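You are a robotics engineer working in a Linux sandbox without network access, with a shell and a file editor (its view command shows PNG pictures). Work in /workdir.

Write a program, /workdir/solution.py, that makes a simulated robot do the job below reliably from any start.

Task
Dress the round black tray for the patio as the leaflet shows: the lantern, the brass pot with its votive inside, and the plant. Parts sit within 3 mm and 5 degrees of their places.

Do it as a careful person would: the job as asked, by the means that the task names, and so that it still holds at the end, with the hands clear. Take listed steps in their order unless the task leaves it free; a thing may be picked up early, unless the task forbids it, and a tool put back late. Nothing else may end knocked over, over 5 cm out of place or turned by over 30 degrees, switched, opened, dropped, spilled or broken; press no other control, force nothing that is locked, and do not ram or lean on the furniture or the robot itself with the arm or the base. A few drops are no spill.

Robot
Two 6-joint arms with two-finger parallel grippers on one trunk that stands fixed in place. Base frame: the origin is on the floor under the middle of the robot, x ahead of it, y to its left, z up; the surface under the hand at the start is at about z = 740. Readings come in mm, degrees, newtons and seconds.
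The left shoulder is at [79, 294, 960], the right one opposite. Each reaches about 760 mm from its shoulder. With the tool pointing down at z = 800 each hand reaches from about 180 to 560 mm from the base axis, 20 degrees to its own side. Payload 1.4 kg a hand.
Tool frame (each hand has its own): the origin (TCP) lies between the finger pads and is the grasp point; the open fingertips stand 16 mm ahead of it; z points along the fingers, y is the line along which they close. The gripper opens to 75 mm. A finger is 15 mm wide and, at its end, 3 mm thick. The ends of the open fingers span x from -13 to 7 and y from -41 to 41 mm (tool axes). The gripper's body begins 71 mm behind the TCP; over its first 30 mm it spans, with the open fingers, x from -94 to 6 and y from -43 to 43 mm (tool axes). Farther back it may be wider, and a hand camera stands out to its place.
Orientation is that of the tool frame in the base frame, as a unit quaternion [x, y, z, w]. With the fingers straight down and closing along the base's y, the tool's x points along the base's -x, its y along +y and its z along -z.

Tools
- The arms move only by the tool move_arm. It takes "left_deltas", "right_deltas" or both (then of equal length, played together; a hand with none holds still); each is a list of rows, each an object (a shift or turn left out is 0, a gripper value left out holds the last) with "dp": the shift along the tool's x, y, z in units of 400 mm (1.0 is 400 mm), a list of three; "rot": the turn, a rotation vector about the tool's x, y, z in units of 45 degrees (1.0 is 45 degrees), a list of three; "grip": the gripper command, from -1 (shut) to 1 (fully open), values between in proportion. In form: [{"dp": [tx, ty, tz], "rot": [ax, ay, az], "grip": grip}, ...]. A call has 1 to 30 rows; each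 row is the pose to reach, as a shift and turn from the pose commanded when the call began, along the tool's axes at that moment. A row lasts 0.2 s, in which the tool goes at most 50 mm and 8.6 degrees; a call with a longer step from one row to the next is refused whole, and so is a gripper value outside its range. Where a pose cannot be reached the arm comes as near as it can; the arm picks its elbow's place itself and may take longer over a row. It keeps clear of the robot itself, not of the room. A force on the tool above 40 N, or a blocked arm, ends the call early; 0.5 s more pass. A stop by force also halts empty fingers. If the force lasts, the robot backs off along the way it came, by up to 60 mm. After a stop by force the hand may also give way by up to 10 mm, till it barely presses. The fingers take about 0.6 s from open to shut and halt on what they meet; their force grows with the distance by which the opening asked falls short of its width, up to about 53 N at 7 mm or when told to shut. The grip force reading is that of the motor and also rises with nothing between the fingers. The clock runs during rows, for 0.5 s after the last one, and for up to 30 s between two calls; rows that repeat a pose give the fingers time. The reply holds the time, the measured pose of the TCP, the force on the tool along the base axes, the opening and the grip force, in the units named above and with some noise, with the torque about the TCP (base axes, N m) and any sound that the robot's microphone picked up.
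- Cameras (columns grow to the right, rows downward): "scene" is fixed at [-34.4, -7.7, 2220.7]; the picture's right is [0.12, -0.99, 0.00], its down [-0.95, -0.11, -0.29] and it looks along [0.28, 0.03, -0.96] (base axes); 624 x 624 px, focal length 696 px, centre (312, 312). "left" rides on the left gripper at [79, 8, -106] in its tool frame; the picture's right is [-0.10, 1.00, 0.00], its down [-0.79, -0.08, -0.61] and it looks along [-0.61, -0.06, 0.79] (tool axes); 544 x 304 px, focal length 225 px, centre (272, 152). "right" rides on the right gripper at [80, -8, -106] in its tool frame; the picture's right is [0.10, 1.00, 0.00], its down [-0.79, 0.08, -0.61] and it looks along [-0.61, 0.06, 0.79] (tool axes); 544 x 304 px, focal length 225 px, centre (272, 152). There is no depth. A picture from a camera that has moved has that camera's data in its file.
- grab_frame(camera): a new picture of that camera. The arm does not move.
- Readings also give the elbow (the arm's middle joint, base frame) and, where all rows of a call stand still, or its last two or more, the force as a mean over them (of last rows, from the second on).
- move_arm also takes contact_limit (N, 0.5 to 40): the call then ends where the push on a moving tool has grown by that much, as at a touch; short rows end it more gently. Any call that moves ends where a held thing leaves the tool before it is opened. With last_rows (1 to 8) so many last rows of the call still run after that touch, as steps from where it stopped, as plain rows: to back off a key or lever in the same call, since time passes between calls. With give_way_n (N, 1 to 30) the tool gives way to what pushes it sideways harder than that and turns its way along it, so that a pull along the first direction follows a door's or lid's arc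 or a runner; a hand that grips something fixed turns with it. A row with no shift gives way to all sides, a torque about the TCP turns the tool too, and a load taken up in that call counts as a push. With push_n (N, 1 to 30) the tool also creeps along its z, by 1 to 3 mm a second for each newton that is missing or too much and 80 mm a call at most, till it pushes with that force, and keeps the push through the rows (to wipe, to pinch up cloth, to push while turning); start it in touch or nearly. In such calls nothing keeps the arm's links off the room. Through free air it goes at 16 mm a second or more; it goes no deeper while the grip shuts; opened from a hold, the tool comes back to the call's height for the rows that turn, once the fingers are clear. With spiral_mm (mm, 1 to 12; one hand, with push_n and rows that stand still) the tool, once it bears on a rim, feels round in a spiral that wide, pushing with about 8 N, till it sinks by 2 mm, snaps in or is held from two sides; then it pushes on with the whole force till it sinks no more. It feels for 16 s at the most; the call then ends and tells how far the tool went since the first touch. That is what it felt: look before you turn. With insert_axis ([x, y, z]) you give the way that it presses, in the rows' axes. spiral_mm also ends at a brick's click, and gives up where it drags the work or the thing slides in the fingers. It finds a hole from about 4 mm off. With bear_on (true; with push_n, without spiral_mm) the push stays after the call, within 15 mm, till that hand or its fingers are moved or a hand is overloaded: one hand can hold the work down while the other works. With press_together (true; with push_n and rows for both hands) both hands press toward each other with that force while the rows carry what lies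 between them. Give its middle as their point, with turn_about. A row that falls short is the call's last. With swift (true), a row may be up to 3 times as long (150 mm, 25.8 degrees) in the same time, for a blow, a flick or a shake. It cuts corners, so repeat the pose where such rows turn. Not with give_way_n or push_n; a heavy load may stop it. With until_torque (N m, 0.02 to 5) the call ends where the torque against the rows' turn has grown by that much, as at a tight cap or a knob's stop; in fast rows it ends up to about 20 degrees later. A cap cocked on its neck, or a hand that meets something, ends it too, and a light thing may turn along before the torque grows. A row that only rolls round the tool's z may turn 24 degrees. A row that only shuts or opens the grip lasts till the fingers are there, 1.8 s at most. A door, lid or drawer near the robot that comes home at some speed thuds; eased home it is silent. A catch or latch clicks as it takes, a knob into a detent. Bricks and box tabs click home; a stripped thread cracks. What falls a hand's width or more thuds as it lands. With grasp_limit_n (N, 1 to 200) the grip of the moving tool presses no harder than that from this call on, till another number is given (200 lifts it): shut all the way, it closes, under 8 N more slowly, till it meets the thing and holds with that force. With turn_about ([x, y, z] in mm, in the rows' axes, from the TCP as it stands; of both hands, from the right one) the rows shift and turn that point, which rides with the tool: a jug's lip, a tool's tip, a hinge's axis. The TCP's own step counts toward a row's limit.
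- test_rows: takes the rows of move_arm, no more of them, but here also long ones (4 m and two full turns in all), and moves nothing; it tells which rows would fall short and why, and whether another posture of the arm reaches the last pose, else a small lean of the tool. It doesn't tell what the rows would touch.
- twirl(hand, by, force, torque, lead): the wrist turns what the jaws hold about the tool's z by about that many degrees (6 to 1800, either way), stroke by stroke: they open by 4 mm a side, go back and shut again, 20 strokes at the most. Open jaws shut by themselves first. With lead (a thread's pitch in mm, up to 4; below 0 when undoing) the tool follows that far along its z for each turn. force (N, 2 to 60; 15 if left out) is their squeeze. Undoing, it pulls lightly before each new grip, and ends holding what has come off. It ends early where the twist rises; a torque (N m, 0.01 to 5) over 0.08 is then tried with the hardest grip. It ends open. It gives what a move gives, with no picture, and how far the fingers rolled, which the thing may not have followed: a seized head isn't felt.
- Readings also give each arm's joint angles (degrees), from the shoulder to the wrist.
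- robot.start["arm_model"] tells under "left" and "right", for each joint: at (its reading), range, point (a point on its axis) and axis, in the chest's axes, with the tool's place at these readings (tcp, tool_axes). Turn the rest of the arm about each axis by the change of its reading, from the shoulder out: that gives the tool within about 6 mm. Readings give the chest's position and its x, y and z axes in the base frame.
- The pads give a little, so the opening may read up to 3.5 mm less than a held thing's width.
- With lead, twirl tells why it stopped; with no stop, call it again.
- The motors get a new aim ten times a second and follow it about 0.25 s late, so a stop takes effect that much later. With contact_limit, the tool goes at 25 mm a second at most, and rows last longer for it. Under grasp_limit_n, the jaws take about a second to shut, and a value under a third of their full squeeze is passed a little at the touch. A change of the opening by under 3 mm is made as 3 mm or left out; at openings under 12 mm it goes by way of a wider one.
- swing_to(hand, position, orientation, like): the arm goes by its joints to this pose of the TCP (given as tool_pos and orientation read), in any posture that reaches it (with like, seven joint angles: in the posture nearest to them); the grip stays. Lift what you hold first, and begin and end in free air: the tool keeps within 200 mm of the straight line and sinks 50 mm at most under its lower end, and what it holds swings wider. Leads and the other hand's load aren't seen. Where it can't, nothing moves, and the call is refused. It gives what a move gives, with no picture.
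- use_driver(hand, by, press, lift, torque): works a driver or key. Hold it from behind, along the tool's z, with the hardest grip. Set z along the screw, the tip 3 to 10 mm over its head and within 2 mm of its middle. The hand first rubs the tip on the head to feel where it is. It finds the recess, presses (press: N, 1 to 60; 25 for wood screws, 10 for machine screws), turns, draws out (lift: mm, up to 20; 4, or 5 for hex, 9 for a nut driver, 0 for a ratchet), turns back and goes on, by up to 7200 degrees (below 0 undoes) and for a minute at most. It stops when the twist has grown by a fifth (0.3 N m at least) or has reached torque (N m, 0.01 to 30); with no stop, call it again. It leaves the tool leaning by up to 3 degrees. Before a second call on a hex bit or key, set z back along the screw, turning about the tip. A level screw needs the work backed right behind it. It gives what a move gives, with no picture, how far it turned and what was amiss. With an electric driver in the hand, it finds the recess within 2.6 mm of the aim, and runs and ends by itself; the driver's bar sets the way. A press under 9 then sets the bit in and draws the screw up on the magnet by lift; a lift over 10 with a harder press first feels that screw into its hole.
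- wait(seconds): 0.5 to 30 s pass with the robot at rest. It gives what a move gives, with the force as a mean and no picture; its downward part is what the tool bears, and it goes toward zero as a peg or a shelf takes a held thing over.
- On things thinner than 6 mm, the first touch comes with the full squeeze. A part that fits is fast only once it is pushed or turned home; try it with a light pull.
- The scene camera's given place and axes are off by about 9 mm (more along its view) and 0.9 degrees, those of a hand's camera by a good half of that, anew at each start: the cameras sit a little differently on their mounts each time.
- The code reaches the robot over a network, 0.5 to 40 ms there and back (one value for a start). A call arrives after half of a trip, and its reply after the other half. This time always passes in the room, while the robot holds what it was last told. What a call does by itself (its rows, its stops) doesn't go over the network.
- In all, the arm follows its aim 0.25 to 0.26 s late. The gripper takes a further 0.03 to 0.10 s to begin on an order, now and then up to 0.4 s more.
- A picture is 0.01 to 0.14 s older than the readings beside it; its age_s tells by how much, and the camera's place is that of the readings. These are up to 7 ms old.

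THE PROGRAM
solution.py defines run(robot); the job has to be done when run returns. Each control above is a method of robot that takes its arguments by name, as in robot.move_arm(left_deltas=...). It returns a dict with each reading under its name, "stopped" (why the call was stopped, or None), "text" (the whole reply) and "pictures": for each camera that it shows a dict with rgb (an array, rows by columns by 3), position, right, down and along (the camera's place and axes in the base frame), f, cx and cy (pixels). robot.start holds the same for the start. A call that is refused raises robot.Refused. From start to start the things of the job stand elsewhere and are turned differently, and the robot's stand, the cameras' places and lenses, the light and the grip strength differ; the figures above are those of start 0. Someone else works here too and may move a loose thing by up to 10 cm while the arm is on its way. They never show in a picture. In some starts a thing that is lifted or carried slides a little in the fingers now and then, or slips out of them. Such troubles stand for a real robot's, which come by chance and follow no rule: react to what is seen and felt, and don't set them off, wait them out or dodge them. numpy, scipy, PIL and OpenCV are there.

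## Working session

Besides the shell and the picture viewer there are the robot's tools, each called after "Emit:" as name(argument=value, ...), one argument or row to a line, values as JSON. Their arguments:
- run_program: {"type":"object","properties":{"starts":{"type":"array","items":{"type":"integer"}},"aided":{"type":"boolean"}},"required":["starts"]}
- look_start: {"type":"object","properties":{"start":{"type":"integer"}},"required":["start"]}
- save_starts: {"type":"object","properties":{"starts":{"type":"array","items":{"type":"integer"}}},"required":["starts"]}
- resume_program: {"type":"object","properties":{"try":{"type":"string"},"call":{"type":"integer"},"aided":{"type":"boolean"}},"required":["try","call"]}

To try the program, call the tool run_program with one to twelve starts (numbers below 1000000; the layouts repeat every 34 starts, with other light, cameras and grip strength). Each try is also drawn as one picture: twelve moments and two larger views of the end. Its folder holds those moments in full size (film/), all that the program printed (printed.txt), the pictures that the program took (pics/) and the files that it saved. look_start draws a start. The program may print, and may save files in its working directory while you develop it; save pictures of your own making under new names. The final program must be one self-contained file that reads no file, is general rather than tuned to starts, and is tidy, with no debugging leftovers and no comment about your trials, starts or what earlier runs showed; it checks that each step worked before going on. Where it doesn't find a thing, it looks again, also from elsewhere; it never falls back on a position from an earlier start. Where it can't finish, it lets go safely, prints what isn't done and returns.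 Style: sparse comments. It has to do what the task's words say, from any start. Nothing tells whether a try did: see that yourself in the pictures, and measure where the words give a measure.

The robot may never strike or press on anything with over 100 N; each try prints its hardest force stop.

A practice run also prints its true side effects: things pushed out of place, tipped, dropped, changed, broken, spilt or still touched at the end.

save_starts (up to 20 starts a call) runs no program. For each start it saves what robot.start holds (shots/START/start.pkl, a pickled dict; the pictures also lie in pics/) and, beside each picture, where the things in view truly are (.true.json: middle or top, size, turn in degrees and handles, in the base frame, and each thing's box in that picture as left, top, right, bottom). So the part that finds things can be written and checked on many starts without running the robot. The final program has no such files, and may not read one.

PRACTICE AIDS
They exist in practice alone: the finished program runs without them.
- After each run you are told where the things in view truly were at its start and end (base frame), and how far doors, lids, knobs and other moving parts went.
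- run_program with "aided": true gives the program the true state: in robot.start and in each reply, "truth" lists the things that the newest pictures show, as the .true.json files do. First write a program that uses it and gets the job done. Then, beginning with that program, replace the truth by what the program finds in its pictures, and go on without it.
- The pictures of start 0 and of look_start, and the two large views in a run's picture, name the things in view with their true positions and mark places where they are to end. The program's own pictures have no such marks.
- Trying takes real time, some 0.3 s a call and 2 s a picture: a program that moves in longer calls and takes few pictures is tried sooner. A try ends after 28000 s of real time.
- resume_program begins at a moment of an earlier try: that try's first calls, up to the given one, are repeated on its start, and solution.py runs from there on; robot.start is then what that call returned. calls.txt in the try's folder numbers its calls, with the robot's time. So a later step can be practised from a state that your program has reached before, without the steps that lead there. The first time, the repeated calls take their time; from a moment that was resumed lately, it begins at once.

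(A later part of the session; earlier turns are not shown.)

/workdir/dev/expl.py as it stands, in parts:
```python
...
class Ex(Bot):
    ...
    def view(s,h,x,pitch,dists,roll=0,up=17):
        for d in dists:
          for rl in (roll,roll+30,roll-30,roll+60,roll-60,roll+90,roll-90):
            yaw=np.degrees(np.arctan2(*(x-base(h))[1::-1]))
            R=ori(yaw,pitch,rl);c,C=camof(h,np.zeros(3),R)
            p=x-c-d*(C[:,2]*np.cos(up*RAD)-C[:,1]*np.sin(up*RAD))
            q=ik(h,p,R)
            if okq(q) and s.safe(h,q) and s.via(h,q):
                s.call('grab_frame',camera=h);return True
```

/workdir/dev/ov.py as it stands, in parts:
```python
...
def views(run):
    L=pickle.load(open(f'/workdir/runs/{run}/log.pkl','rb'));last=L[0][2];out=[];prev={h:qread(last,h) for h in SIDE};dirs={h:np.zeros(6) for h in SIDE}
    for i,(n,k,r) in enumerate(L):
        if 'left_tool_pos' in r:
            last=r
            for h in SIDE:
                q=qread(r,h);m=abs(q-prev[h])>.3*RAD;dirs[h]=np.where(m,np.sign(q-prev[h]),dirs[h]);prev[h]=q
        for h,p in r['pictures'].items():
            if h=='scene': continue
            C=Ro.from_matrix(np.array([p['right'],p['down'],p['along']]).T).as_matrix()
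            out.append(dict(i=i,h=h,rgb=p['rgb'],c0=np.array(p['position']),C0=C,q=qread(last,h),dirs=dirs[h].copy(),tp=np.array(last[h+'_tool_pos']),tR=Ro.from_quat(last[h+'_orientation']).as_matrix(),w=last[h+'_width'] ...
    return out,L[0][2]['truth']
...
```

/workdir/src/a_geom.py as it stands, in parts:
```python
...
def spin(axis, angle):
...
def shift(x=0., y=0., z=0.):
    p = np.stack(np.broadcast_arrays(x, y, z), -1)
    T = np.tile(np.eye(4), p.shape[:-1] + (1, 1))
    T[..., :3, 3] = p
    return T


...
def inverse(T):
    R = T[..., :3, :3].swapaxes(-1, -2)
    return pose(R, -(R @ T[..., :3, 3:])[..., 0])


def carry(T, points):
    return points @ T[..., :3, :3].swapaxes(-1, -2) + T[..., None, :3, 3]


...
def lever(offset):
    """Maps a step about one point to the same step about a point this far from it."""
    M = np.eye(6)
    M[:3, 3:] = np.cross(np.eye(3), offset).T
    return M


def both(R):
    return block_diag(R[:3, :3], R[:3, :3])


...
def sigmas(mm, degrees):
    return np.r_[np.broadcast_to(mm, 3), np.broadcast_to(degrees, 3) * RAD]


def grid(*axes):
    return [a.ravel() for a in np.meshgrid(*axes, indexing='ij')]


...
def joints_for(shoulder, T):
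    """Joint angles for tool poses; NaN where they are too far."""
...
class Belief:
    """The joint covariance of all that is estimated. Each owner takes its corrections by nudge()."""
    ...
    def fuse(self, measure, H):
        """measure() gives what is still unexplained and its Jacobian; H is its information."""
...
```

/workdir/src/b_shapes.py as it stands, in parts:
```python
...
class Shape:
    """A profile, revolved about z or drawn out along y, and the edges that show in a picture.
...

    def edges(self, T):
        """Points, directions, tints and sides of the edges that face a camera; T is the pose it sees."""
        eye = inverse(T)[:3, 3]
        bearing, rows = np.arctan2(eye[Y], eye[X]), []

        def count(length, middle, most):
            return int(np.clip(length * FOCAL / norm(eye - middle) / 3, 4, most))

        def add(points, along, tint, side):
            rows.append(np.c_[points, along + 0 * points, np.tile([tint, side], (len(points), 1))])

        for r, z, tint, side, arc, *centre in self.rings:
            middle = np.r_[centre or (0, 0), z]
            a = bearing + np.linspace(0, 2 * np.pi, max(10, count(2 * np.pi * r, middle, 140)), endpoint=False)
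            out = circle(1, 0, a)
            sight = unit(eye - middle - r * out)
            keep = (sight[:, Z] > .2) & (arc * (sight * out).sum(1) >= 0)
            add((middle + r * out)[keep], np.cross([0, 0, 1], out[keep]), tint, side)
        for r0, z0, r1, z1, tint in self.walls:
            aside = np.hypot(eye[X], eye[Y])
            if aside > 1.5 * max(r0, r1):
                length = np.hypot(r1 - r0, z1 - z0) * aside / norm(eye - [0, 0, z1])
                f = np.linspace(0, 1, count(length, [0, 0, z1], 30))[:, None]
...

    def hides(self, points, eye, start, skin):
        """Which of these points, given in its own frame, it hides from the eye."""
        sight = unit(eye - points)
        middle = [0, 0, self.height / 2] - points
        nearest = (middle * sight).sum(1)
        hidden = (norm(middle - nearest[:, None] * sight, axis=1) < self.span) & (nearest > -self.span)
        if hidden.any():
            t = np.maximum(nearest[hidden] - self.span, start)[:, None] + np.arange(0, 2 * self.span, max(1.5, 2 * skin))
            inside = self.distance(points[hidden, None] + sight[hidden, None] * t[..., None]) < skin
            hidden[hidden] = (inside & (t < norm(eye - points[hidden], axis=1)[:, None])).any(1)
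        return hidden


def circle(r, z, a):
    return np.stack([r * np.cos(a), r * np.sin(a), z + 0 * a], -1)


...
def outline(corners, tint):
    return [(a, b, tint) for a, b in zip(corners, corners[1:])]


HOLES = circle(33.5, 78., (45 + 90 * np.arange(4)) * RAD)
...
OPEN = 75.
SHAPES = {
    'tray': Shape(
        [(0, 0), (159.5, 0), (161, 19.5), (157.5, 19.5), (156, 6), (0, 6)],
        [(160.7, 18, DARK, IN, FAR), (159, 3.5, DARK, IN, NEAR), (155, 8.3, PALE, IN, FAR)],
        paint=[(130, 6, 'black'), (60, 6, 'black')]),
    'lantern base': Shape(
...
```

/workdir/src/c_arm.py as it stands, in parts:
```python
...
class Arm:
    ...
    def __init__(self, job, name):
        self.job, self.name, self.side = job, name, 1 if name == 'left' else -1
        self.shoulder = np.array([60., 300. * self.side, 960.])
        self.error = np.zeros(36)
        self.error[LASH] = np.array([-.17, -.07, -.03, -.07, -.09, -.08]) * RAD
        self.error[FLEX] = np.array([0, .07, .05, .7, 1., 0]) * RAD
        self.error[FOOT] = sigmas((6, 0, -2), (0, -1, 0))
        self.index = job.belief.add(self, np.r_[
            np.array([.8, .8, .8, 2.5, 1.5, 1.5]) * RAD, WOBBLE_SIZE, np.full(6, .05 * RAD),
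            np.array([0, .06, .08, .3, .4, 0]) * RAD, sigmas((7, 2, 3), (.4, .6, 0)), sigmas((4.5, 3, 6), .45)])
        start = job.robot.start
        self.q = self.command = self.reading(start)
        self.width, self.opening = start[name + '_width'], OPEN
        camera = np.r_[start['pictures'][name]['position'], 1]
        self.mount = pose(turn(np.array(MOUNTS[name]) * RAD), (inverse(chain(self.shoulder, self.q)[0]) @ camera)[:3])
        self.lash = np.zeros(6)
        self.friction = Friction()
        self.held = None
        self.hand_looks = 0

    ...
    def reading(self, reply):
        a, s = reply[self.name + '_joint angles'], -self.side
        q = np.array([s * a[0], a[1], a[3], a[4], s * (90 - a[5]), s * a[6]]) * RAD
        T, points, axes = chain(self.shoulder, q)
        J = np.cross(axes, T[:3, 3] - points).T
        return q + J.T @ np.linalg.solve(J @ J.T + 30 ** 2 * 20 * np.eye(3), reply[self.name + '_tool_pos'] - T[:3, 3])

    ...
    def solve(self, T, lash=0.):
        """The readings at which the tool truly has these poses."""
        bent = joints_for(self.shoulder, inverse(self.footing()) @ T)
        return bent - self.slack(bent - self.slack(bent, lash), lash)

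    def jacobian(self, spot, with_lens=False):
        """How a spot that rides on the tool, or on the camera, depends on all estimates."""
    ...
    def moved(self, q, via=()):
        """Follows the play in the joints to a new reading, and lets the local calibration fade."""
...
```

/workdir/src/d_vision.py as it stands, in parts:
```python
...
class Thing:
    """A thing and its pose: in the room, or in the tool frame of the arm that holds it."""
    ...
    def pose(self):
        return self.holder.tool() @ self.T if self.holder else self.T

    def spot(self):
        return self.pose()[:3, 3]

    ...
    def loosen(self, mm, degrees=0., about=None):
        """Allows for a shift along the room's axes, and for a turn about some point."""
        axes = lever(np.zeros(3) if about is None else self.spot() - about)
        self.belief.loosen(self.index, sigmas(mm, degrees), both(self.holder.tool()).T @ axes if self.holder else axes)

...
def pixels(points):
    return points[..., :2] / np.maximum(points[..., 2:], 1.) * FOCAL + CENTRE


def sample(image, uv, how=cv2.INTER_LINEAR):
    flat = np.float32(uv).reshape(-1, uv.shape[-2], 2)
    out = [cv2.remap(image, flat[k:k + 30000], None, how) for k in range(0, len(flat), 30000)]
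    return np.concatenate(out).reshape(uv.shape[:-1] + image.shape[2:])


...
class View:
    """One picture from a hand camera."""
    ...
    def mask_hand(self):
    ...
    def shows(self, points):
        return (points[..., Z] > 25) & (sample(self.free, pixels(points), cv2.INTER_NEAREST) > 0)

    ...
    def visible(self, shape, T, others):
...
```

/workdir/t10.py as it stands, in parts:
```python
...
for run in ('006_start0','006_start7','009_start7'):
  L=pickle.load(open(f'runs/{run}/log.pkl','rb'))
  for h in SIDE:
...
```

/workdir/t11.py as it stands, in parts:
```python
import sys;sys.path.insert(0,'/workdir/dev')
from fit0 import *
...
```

```bash
cd /workdir && cat > src/e_scene.py <<'E'


# ---------------------------------------------------------------- the scene

STANDING = (.3, .3, 0)
SLAB = Shape([(-160, 0), (160, 0), (160, 75), (-160, 75)], depth=1040), shift(z=822)
TRUNK = Shape([(-130, 0), (130, 0), (130, 450), (-130, 450)], depth=340), shift(z=890)


class Scene:
    """All that is known about the arms and the things, and the ways to learn more by looking."""

    def __init__(self, robot):
        self.robot, self.belief = robot, Belief()
        self.left, self.right = self.arms = [Arm(self, name) for name in ('left', 'right')]
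        self.parts = {name: Thing(self.belief, name) for name in SHAPES if name not in ('hand', 'sprig')}
        self.sprigs = [Thing(self.belief, 'sprig') for _ in HOLES]
        self.tray, self.planter = self.parts['tray'], self.parts['planter']
        self.wood = {}

    def known(self):
        return [thing for thing in [*self.parts.values(), *self.sprigs] if thing.T is not None]

    def other(self, arm):
        return self.right if arm is self.left else self.left

    def look(self, arm, *first):
        """Takes a picture and refines all estimates by it."""
        picture = self.robot.grab_frame(camera=arm.name)['pictures'][arm.name]
        axes = Rotation.from_matrix(np.transpose([picture[k] for k in ('right', 'down', 'along')])).as_matrix()
        arm.moved(joints_for(arm.shoulder, pose(axes, picture['position']) @ inverse(arm.mount)))
        view = View(picture['rgb'], arm)
        dbg_view(self, view, 'before')
        if arm.hand_looks < 4 and arm.width > OPEN - 1 and not arm.held:
            self.see_hand(view)
        view.mask_hand()
        eye = arm.camera()[:3, 3]
        rest = sorted(self.known(), key=lambda thing: norm(thing.spot() - eye) / thing.shape.radius ** .5)
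        for thing in [*first, *(thing for thing in rest if thing not in first)]:
            self.track(view, thing)
        view.camera, view.q, view.lash = arm.camera(), arm.q, arm.lash
        dbg_view(self, view, 'after')
        return view

    def absorb(self, fit, relative, blur):
        H = np.linalg.solve(np.eye(6) + fit.H * blur ** 2, fit.H)

        def measure():
            T, J = relative()
            return gap(fit.T, T) + fit.rest, J

        self.belief.fuse(measure, H)

    def see_hand(self, view):
        arm = view.arm

        def relative():
            lens, J = arm.lens(), np.zeros((6, len(self.belief.P)))
            J[:, arm.index[LENS]] = -both(lens).T @ lever(-lens[:3, 3])
            return inverse(lens), J

        T, J = relative()
        fit = view.fit(SHAPES['hand'], T, J @ self.belief.P @ J.T)
        dbg('hand', arm.name, fit and (fit.count, round(fit.match, 2)))
        if fit and fit.match > .6:
            self.absorb(fit, relative, sigmas(.25, .25))
            arm.hand_looks += 1

    def relative(self, arm, thing):
        """A thing's pose as an arm's camera sees it, and how that depends on the estimates."""
        camera = arm.camera()
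        return inverse(camera) @ thing.pose(), both(camera).T @ (thing.jacobian() - arm.jacobian(thing.spot(), True))

    def in_front(self, arm, thing):
        back = inverse(arm.camera())
        solids = [(other.shape, other.pose()) for other in self.known() if other is not thing] + [SLAB]
        return [(shape, back @ T) for shape, T in solids]

    def track(self, view, thing):
        """Refines the estimates by one thing's outline. A thing that has moved a little is followed."""
        arm = view.arm
        T, J = self.relative(arm, thing)
        if norm(T[:3, 3]) > 700 or not len(view.visible(thing.shape, T, ())):
            return None
        S, others = J @ self.belief.P @ J.T, self.in_front(arm, thing)
        fit = view.fit(thing.shape, T, S, others)
        if fit and fit.count >= 30 and fit.match < .6 and thing.name not in ('leaflet', 'sprig'):
            room = both(arm.camera()).T
            slip = ((4, 4, 4), (4, 4, 4)) if thing.holder else ((5, 5, .3), (.3, .3, 4))
            again = view.fit(thing.shape, T, S + room * sigmas(*slip) ** 2 @ room.T, others)
            if again and again.match > max(.55, fit.match + .2) and again.count > .7 * fit.count:
                dbg('moved', thing.name, fit.match, again.match, gap(again.T, fit.T) / sigmas(1, 1))
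                thing.loosen(*slip)
                fit = again
        view.fits[thing] = fit
        if fit and fit.match > .45:
            self.absorb(fit, lambda: self.relative(arm, thing), sigmas((.2, .2, .4), .35))
            thing.missed = 0
        elif fit and fit.count >= 30:
            thing.missed += 1
        return fit

    def revisit(self, views, thing):
        """Tracks a newly found thing in earlier pictures."""
        for view in views:
            arm = view.arm
            now = arm.q, arm.lash
            arm.moved(view.q)
            arm.lash = view.lash
            self.track(view, thing)
            view.camera = arm.camera()
            arm.moved(now[0])
            arm.lash = now[1]

    def colours(self, view):
        if not hasattr(view, 'masks'):
            view.masks = view.colours(self.wood.get(view.arm, np.array([150, 107, 68.])))
        return view.masks

    def learn_wood(self, views):
        """The table's colour in an arm's camera, taken from around the tray."""
        found = []
        for view in views:
            ring = carry(inverse(view.camera), self.tray.spot() + circle(185, 0, np.arange(0, 6.28, .02)))
            found.extend(sample(view.rgb, pixels(ring))[view.shows(ring)])
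            vars(view).pop('masks', None)
        found = np.array(found, float)
        self.wood[views[0].arm] = np.median(found[found[:, 0] > 1.4 * found[:, 2]], axis=0)

    def candidates(self, views, shape, xs, ys, z=TABLE, yaws=None, blur=1.5, count=4):
        """The likeliest poses of a shape standing on a grid of places, best first."""
        x, y = grid(xs, ys)
        spots = np.c_[x, y, z + 0 * x]
        painted, seen = np.zeros((2, len(shape.paint) or 1, len(x)))
        for view, (k, (r, height, colour)) in itertools.product(views, enumerate(shape.paint)):
            ring = circle(r, height, np.arange(8) * np.pi / 4)
            points = carry(inverse(view.camera), spots[:, None] + ring)
            seen[k] += view.shows(points).mean(1)
            painted[k] += (sample(self.colours(view)[colour], pixels(points), cv2.INTER_NEAREST) * (points[..., Z] > 25)).mean(1)
        paint = (painted / (seen + .15)).prod(0) ** (1 / len(painted)) if shape.paint else 1 + 0 * x
        chosen = np.argsort(-paint)[:min((paint > .25).sum(), 6000)]
        scores = np.zeros((len(chosen), 1 if yaws is None else len(yaws)))
        for k in range(scores.shape[1] * bool(len(chosen))):
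            total, weight = 0, .4
            for view in views:
                sight = view.camera[:3, 3] - spots[chosen]
                facing = np.arctan2(sight[:, Y], sight[:, X]) if yaws is None else yaws[k]
                edges = shape.sketch(yaws is None)
                poses = inverse(view.camera) @ shift(*spots[chosen].T) @ spin(Z, facing)
                score, shown = view.score(edges, poses, blur)
                near = np.clip(400 / norm(sight, axis=1), 0, 1) ** 2
                total, weight = total + near * (score * shown).mean(1), weight + near * shown.mean(1)
            scores[:, k] = total / weight * paint[chosen]
        found = []
        for i in np.argsort(-scores.max(1)) if len(chosen) else ():
            if all(norm(spots[chosen[i]] - T[:3, 3]) > 20 for T in found):
                found.append(shift(*spots[chosen[i]]) @ spin(Z, 0 if yaws is None else yaws[scores[i].argmax()]))
                dbg('  cand', spots[chosen[i]], round(scores[i].max(), 2), round(paint[chosen[i]], 2), level=2)
                if len(found) == count:
                    break
        return found

    def turn_planter(self, views, T):
        """The planter's pose, turned so that its holes lie on those in the pictures."""
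        poses = T @ spin(Z, np.arange(0, 90, 3) * RAD)
        dots = np.vstack([hole + circle(r, 0, np.arange(8) * np.pi / 4) for hole in HOLES for r in (3, 6)])
        total = 0
        for view in views:
            points = carry(inverse(view.camera) @ poses, dots)
            light = view.lab[..., 0]
            rough = abs(cv2.GaussianBlur(light, (0, 0), .6) - cv2.GaussianBlur(light, (0, 0), 2.5))
            clear = ~SHAPES['planter'].hides(carry(poses, dots).reshape(-1, 3) - T[:3, 3], view.camera[:3, 3] - T[:3, 3], 6., 3.)
            total = total + (np.minimum(sample(rough, pixels(points)), 8) * view.shows(points) * clear.reshape(len(poses), -1)).sum(1)
        return poses[np.argmax(total)]

    def find(self, thing, views, z=TABLE):
        """Searches pictures for a thing wherever it may stand. True if it was found."""
        xs, ys, yaws, blur, doubt = np.arange(130, 860, 4.), np.arange(-660, 720, 4.), None, 1.5, 5
        if thing is self.tray:
            xs, ys, blur, doubt = np.arange(200, 640, 8.), np.arange(-260, 340, 8.), 4, 20
        elif thing.name == 'leaflet':
            x, y, _ = self.tray.spot()
            xs, ys, yaws, blur = x + np.arange(150, 350, 5.), y + np.arange(-140, 140, 7.), np.arange(-12, 13, 2) * RAD, 2
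        elif thing.name == 'block':
            yaws, blur = np.arange(0, 90, 9) * RAD, 2
        thing.T, thing.holder, best = None, None, (.5, None)
        for T in self.candidates(views, thing.shape, xs, ys, z, yaws, blur):
            if any(other.holder is None and other.name not in ('tray', 'leaflet', 'sprig') and other.spot()[Z] < z + 3
                   and norm(other.spot() - T[:3, 3]) < other.shape.radius + thing.shape.radius - 30 for other in self.known()):
                continue
            if thing is self.planter:
                T = self.turn_planter(views, T)
            good, count = 0, 12
            for view in views:
                back = inverse(view.camera)
                S = both(back) * sigmas((doubt, doubt, doubt / 2), (doubt / 8, doubt / 8, 3)) ** 2 @ both(back).T
                others = [(other.shape, back @ other.pose()) for other in self.known()] + [(SLAB[0], back @ SLAB[1])]
                fit = norm((back @ T)[:3, 3]) < 700 and view.fit(thing.shape, back @ T, S, others)
                if fit:
                    good, count = good + fit.match * fit.count, count + fit.count
            dbg('  try', thing.name, T[:3, 3], round(good / count, 2), count, level=2)
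            if good / count > best[0] + .1 * (best[1] is not None):
                best = good / count, T
        if best[1] is not None:
            thing.put(best[1], sigmas((doubt, doubt, .15), (.1, .1, 5)))
            self.revisit(sorted(views, key=lambda view: norm(view.camera[:3, 3] - thing.spot())), thing)
        dbg('find', thing.name, thing.T is not None and thing.spot(), round(best[0], 2))
        return thing.T is not None
E
python - <<'E'
s=open('/workdir/src/b_shapes.py').read()
s=s.replace("    def edges(self, T):","    def edges(self, T, plain=False):")
s=s.replace("""        for r, z, tint, side, arc, *centre in self.rings:
""","""        for r, z, tint, side, arc, *centre in self.rings:
            if plain and centre:
                continue
""")
s=s.replace('''    def hides(self''','''    def sketch(self, round_one):
        """A few of the edges, as seen from above and, for a round shape, from the side of its x."""
        eye = np.array([200., 0, 400] if round_one else [0, 0, 500.])
        edges = self.edges(shift(*-eye), True)
        edges = edges[~self.hides(edges[:, :3], eye, 2., -.8)]
        return edges[::len(edges) // 40 + 1]

    def hides(self''')
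open('/workdir/src/b_shapes.py','w').write(s)
E
cat > dev/hooks.py <<'E'
# dev hooks: logging + overlays
import pickle as _pk, os as _os, sys as _sys, time as _time
np.set_printoptions(precision=2,suppress=True,linewidth=220)
class DBG: out=_sys.stdout; level=1; n=0; draw=True; dir='.'; call=0; keep=[]
def dbg(*a,level=1):
    if level<=DBG.level or DBG.out is not _sys.stdout: print(('' if level==1 else '    ')+f'[{DBG.call}]',*[round(float(x),2) if isinstance(x,(float,np.floating)) else x for x in a],file=DBG.out,flush=True)
def overlay(job,view,z=2):
    im=cv2.resize(view.rgb,None,fx=z,fy=z,interpolation=cv2.INTER_CUBIC);cam=view.camera
    for t in job.known():
        f=view.fits.get(t);T=inverse(cam)@t.pose()
        if f is None: continue
        col=(0,255,0) if f.match>.45 else (255,0,0)
        for p,d in zip(pixels(carry(T,f.edges[:,:3])),f.d): cv2.circle(im,tuple(((p+.5)*z*8-4).astype(int)),5,col if abs(d)<.9 else (255,0,255),-1,cv2.LINE_AA,3)
    return im
def dbg_view(job,view,when):
    if when=='before': DBG.n+=1;return
    dbg('look',DBG.n,view.arm.name,' '.join(f"{t.name}:{f.count}/{f.match:.2f}" for t,f in view.fits.items() if f))
    if DBG.draw: cv2.imwrite(f'{DBG.dir}/v{DBG.n:03d}.jpg',overlay(job,view)[...,::-1],[1,90])
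E
cat > build.py <<'E'
import glob,re,sys
def source(): return ''.join(open(f).read() for f in sorted(glob.glob('/workdir/src/*.py')))
def dev():
    s=source();open('/workdir/dev/prog.py','w').write(s+'\n\n'+open('/workdir/dev/hooks.py').read())
if __name__=='__main__': dev()
E
cat > t13.py <<'E'
import sys,pickle,time;sys.path.insert(0,'/workdir/dev')
import build;build.dev()
from prog import *
run=sys.argv[1];DBG.level=int(sys.argv[2]);DBG.dir='/workdir/pics'
L=pickle.load(open(f'runs/{run}/log.pkl','rb'));truth={t['name']:t for t in L[0][2]['truth']}
class R:
    start=L[0][2]
    def grab_frame(s,camera): return s.cur
r=R();S=Scene(r);V={a:[] for a in S.arms};t0=time.time()
for i,(n,k,rep) in enumerate(L[1:]):
    if 'left_tool_pos' in rep:
        for a in S.arms: a.moved(a.reading(rep))
    if n=='grab_frame':
        r.cur=rep;a=S.left if k['camera']=='left' else S.right;v=S.look(a);V[a].append(v)
        if S.tray.T is None: S.find(S.tray,[v])
        if S.tray.T is not None and len(V[a])==4: S.learn_wood(V[a]);print(S.wood[a])
        if len(V[a])==12:
            for t in S.parts.values():
                if t.T is None: S.find(t,V[a][4:12:2])
print(time.time()-t0)
for t in S.known(): print(t.name,t.spot(),np.degrees(np.arctan2(t.T[1,0],t.T[0,0])).round(1),np.sqrt(np.diag(S.belief.P)[t.index])/sigmas(1,1),[(x['centre'],x['yaw']) for n,x in truth.items() if n.endswith(t.name)])
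for a in S.arms: print((a.error/np.r_[[RAD]*24,sigmas(1,1),sigmas(1,1)]).reshape(6,6))
E
python t13.py 006_start0 1 2>&1 | cut -c1-220 | tail -100
```

```text
[0] hand left (175, np.float64(0.96))
[0] look 1 left 
[0] find tray [351.57  45.16 740.  ] 0.93
[0] hand left (174, np.float64(0.92))
[0] look 2 left tray:197/0.83
[0] hand left (173, np.float64(0.71))
[0] look 3 left tray:119/0.97
[0] hand left (173, np.float64(0.97))
[0] look 4 left tray:163/1.00
[139. 112.  79.]
[0] look 5 left tray:115/0.97
[0] look 6 left tray:152/0.99
[0] look 7 left tray:169/0.99
[0] look 8 left tray:132/0.98
[0] look 9 left tray:193/1.00
[0] look 10 left tray:141/0.99
[0] look 11 left tray:145/0.96
[0] look 12 left tray:189/0.99
[0] find lantern base False 0.5
[0] find candle [558.9  365.16 740.  ] 0.77
[0] find sleeve [398.44 439.12 740.  ] 0.89
[0] find lantern lid False 0.5
[0] find pot [ 222.41 -193.14  740.04] 0.82
[0] find votive False 0.5
[0] find pot lid [ 226.09 -427.81  740.01] 0.56
[0] find planter [ 359.66 -213.04  740.  ] 0.9
[0] find block False 0.5
[0] find leaflet [576.75  55.71 740.01] 0.92
[0] look 13 left tray:164/0.96 leaflet:33/1.00 pot:61/0.87 planter:163/0.95 candle:36/1.00
[0] look 14 left tray:126/0.98 leaflet:28/0.43 planter:120/0.90
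[0] look 15 left tray:175/0.99 leaflet:62/0.90
[0] look 16 left tray:160/0.98 leaflet:27/0.74 planter:65/0.97 pot:138/0.96
[0] look 17 left leaflet:23/0.87 tray:160/1.00 planter:76/0.97 pot:61/0.74
[0] look 18 left tray:161/1.00 leaflet:42/1.00 pot:73/0.82 planter:184/0.93
[0] look 19 left tray:177/0.97 leaflet:38/0.89 planter:172/0.92 sleeve:42/1.00
[0] moved pot lid 0.53 0.83 [ 0.94 -1.24 -3.45  0.04  0.02  0.13]
[0] look 20 left tray:56/0.84 planter:249/0.92 pot:140/0.75 pot lid:30/0.83
[0] look 21 left leaflet:18/0.67 planter:193/0.93 pot:153/0.79 pot lid:38/0.53
[0] look 22 left tray:159/1.00 leaflet:46/0.85 pot:92/0.79 planter:54/0.89
[0] look 23 left leaflet:49/0.84 tray:160/0.99 pot:79/0.73
[0] look 24 left leaflet:14/1.00 tray:201/0.97 planter:92/0.93
[0] look 25 left tray:176/0.95 planter:177/0.91
[0] look 26 left tray:114/0.92 pot:141/0.92 planter:169/0.95 pot lid:51/0.63
[0] hand right (172, np.float64(0.87))
[0] look 27 right tray:124/0.97 leaflet:70/0.84 planter:253/0.92
[0] hand right (172, np.float64(0.95))
[0] look 28 right pot lid:38/1.00 tray:100/0.99 leaflet:54/0.83 pot:32/1.00 planter:220/0.92
[0] hand right (172, np.float64(0.9))
[0] look 29 right tray:164/1.00 leaflet:52/0.90 pot lid:29/1.00 pot:111/0.96 planter:229/0.92
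[0] hand right (172, np.float64(0.94))
[0] look 30 right tray:14/1.00 sleeve:157/0.89 candle:24/1.00
[138. 107.  73.]
[0] look 31 right tray:176/0.97 leaflet:50/0.82 planter:238/0.92 pot:20/1.00
[0] look 32 right tray:181/1.00 leaflet:44/0.86 planter:162/0.87 pot:153/0.97
[0] look 33 right tray:19/1.00 sleeve:92/0.73 candle:21/1.00
[0] look 34 right tray:131/1.00 leaflet:54/1.00 sleeve:57/0.93 candle:35/1.00
[0] look 35 right tray:197/1.00 leaflet:50/0.80 planter:63/0.94 pot:225/0.97
[0] look 36 right tray:113/0.95 leaflet:44/1.00 planter:297/0.91 pot:62/1.00
[0] look 37 right tray:175/0.99 leaflet:26/1.00 planter:228/0.90
[0] look 38 right tray:181/1.00 leaflet:23/1.00 sleeve:29/0.79
[0] find lantern base [236.8  297.84 739.99] 0.93
[0] find lantern lid [203.22 461.85 740.01] 0.81
[0] find votive [365.87 276.39 740.01] 0.76
[0] find block False 0.5
[0] look 39 right tray:187/0.99 lantern base:145/0.93 lantern lid:57/0.89 sleeve:173/0.92 votive:55/0.80
[0] look 40 right tray:165/0.96 leaflet:52/1.00 pot:106/1.00 planter:217/0.92
[0] look 41 right tray:157/0.97 leaflet:54/1.00 planter:81/0.96 lantern base:101/0.87 votive:37/0.84
[0] look 42 right tray:158/0.98 leaflet:53/1.00 planter:275/0.91 pot:124/0.97
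[0] look 43 right tray:163/0.99 leaflet:35/1.00 planter:43/0.98 lantern base:114/0.94 sleeve:144/0.90 lantern lid:62/0.85 votive:45/0.87
[0] look 44 right tray:178/1.00 leaflet:68/0.93 lantern base:122/0.93 lantern lid:65/0.98 sleeve:44/0.66 votive:26/0.96 candle:29/0.93
[0] look 45 right tray:130/1.00 leaflet:47/0.91 sleeve:123/0.86 votive:47/0.81 candle:33/0.94
[0] look 46 right tray:229/1.00 leaflet:15/0.93 pot:183/0.95 planter:78/0.95 lantern base:77/0.99 sleeve:47/0.91 votive:44/0.86 candle:29/1.00
[0] look 47 right leaflet:63/0.73 tray:127/0.96 votive:35/0.89
[0] look 48 right tray:195/1.00 leaflet:44/0.91 lantern base:23/1.00 pot:168/0.95 planter:101/0.92 sleeve:23/0.91 pot lid:19/0.58 votive:45/0.87 candle:32/1.00
[0] look 49 right tray:191/0.98 leaflet:46/0.96 planter:225/0.92 votive:31/0.90
[0] look 50 right tray:168/1.00 leaflet:82/0.98 planter:106/0.92 pot:137/0.92 pot lid:17/0.94
[0] look 51 right tray:197/0.98 leaflet:29/0.93 pot:133/0.93 lantern base:62/1.00 pot lid:44/0.68 sleeve:31/0.97 votive:44/0.89 candle:21/1.00
[0] look 52 right tray:105/0.98 leaflet:34/1.00 planter:161/0.89 pot:167/0.90
Traceback (most recent call last):
  File "/workdir/t13.py", line 14, in <module>
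    r.cur=rep;a=S.left if k['camera']=='left' else S.right;v=S.look(a);V[a].append(v)
                                                             ~~~~~~^^^
  File "/workdir/dev/prog.py", line 800, in look
    picture = self.robot.grab_frame(camera=arm.name)['pictures'][arm.name]
              ~~~~~~~~~~~~~~~~~~~~~~~~~~~~~~~~~~~~~~~~~~~~~~~~~~^^^^^^^^^^
KeyError: 'right'
```

```bash
cd /workdir && sed -i "s/if n=='grab_frame':/if n=='grab_frame' and k['camera']!='scene':/" t13.py && python t13.py 006_start0 1 2>&1 | cut -c1-220 | tail -24;  python t13.py 006_start7 1 2>&1 | cut -c1-220 | grep -v look| tail -54
```

```text
[0] look 52 right tray:105/0.98 leaflet:34/1.00 planter:161/0.89 pot:167/0.90
17.724792003631592
tray [341.29  44.39 739.83] 0.2 [1.6  1.24 0.1  0.05 0.06 4.97] [([345.0, 45.0, 750.0], -90.0)]
lantern base [236.19 296.34 739.91] 0.0 [1.73 1.14 0.14 0.08 0.09 5.  ] [([237.0, 296.0, 754.0], -89.0)]
candle [555.12 366.09 739.94] -1.6 [1.87 1.79 0.14 0.09 0.09 3.73] [([556.0, 369.0, 785.0], -37.0)]
sleeve [396.05 440.61 739.88] -3.3 [2.01 1.37 0.13 0.08 0.08 2.87] [([396.0, 442.0, 815.0], -142.0)]
lantern lid [202.64 463.39 740.02] 0.0 [2.07 1.22 0.15 0.09 0.09 5.  ] [([202.0, 462.0, 761.0], -90.0)]
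pot [ 217.97 -192.61  740.3 ] 0.1 [1.95 1.11 0.12 0.07 0.07 5.  ] [([224.0, -193.0, 771.0], 2.0)]
votive [366.61 276.42 739.99] -3.4 [1.7  1.31 0.14 0.1  0.09 4.16] [([368.0, 277.0, 762.0], 28.0)]
pot lid [ 231.13 -431.4   739.06] -0.0 [2.57 1.14 0.25 0.23 0.21 6.37] [([239.0, -432.0, 762.0], -163.0)]
planter [ 361.37 -212.2   739.84] 69.0 [1.99 1.28 0.11 0.06 0.07 0.23] [([368.0, -211.0, 789.0], -21.0)]
leaflet [575.98  57.91 740.48] -2.0 [1.6  1.83 0.14 0.07 0.09 0.23] [([675.0, 59.0, 873.0], -91.0)]
[[-0.11 -0.25  0.44  0.07 -1.37  1.06]
 [ 0.    0.    0.    0.   -0.    0.  ]
 [-0.16 -0.09 -0.07 -0.07 -0.1  -0.16]
 [ 0.    0.03  0.05  0.5   1.04  0.  ]
 [ 1.71  1.66 -0.39  0.27 -0.58  0.  ]
 [ 2.22 -0.88 -8.58 -0.38  0.38  0.44]]
[[-1.04  0.16  0.02  1.88  1.49  0.4 ]
 [-0.   -0.    0.    0.    0.   -0.  ]
 [-0.23 -0.11 -0.03 -0.09 -0.1  -0.12]
 [ 0.    0.06  0.02  0.68  1.28  0.  ]
 [ 0.96  0.21 -3.39 -0.07 -0.92  0.  ]
 [ 5.98  0.43 -7.72 -0.31 -0.41  0.27]]
[0] hand left (196, np.float64(0.98))
[0] find tray [410.   147.03 740.  ] 0.93
[0] hand left (196, np.float64(0.96))
[0] hand left (196, np.float64(0.83))
[0] hand left (196, np.float64(0.95))
[116.  89.  62.]
[0] find lantern base [294.69 436.68 739.96] 0.93
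[0] find candle [454.36 391.74 740.  ] 0.91
[0] find sleeve [448.93 547.2  740.01] 0.85
[0] find lantern lid [301.29 606.75 740.02] 0.9
[0] find pot [ 277.79 -116.38  740.  ] 0.7
[0] find votive [652.63 447.93 740.  ] 0.84
[0] find pot lid False 0.5
[0] find planter [ 439.89 -102.47  739.98] 0.9
[0] find block False 0.5
[0] find leaflet [648.5  154.09 740.  ] 0.9
[0] hand right (190, np.float64(0.96))
[0] hand right (190, np.float64(0.81))
[0] hand right (190, np.float64(0.97))
[0] hand right (190, np.float64(0.93))
[135. 106.  70.]
[0] find pot lid [ 289.   -259.9   740.01] 0.83
[0] find block [ 453.58 -259.52  739.98] 0.68
16.57198143005371
tray [399.01 145.19 739.89] -0.1 [1.51 1.2  0.1  0.05 0.06 4.96] [([406.0, 144.0, 750.0], -90.0)]
lantern base [295.48 437.31 739.85] 0.0 [1.75 1.1  0.13 0.08 0.08 5.  ] [([303.0, 437.0, 754.0], -77.0)]
candle [455.26 392.37 739.96] -0.1 [1.68 1.3  0.13 0.09 0.08 4.46] [([463.0, 392.0, 785.0], -22.0)]
sleeve [449.55 547.24 739.95] 2.8 [1.96 1.3  0.13 0.08 0.08 3.5 ] [([458.0, 547.0, 815.0], -96.0)]
lantern lid [302.68 607.74 740.08] 0.0 [2.09 1.12 0.14 0.09 0.09 5.  ] [([311.0, 607.0, 761.0], 74.0)]
pot [ 277.47 -116.51  740.07] 0.0 [1.77 1.08 0.11 0.06 0.06 4.99] [([284.0, -117.0, 771.0], -107.0)]
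votive [652.87 447.65 739.97] -1.9 [1.78 1.76 0.14 0.1  0.1  4.55] [([661.0, 447.0, 762.0], -113.0)]
pot lid [ 288.92 -259.75  740.22] 0.0 [2.06 1.09 0.13 0.09 0.09 5.  ] [([295.0, -260.0, 762.0], -90.0)]
planter [ 439.79 -102.12  740.  ] 6.2 [1.75 1.27 0.1  0.06 0.06 0.21] [([446.0, -103.0, 789.0], -84.0)]
block [ 453.49 -258.84  739.66] 0.1 [2.06 1.3  0.14 0.09 0.09 0.23] [([460.0, -260.0, 760.0], -90.0)]
leaflet [648.94 153.83 740.35] 0.6 [1.52 1.74 0.14 0.07 0.09 0.21] []
[[ 0.13  0.66  0.05  3.97 -0.67  0.64]
 [-0.    0.    0.    0.   -0.    0.  ]
 [-0.13 -0.12 -0.03 -0.07 -0.09 -0.07]
 [ 0.    0.06  0.09  0.5   0.79  0.  ]
 [10.84  1.44 -5.18  0.22 -1.49  0.  ]
 [-2.59 -1.23  9.79  0.36  0.12  0.41]]
[[ 0.13  0.05 -0.08  2.47  0.69 -0.43]
 [ 0.   -0.   -0.    0.   -0.    0.  ]
 [-0.18 -0.05 -0.05 -0.06 -0.11 -0.1 ]
 [ 0.    0.02  0.04  0.72  1.05  0.  ]
 [ 4.6  -1.62 -3.24 -0.35 -0.53  0.  ]
 [-1.9  -4.07  4.74  0.23  0.35  0.1 ]]
```

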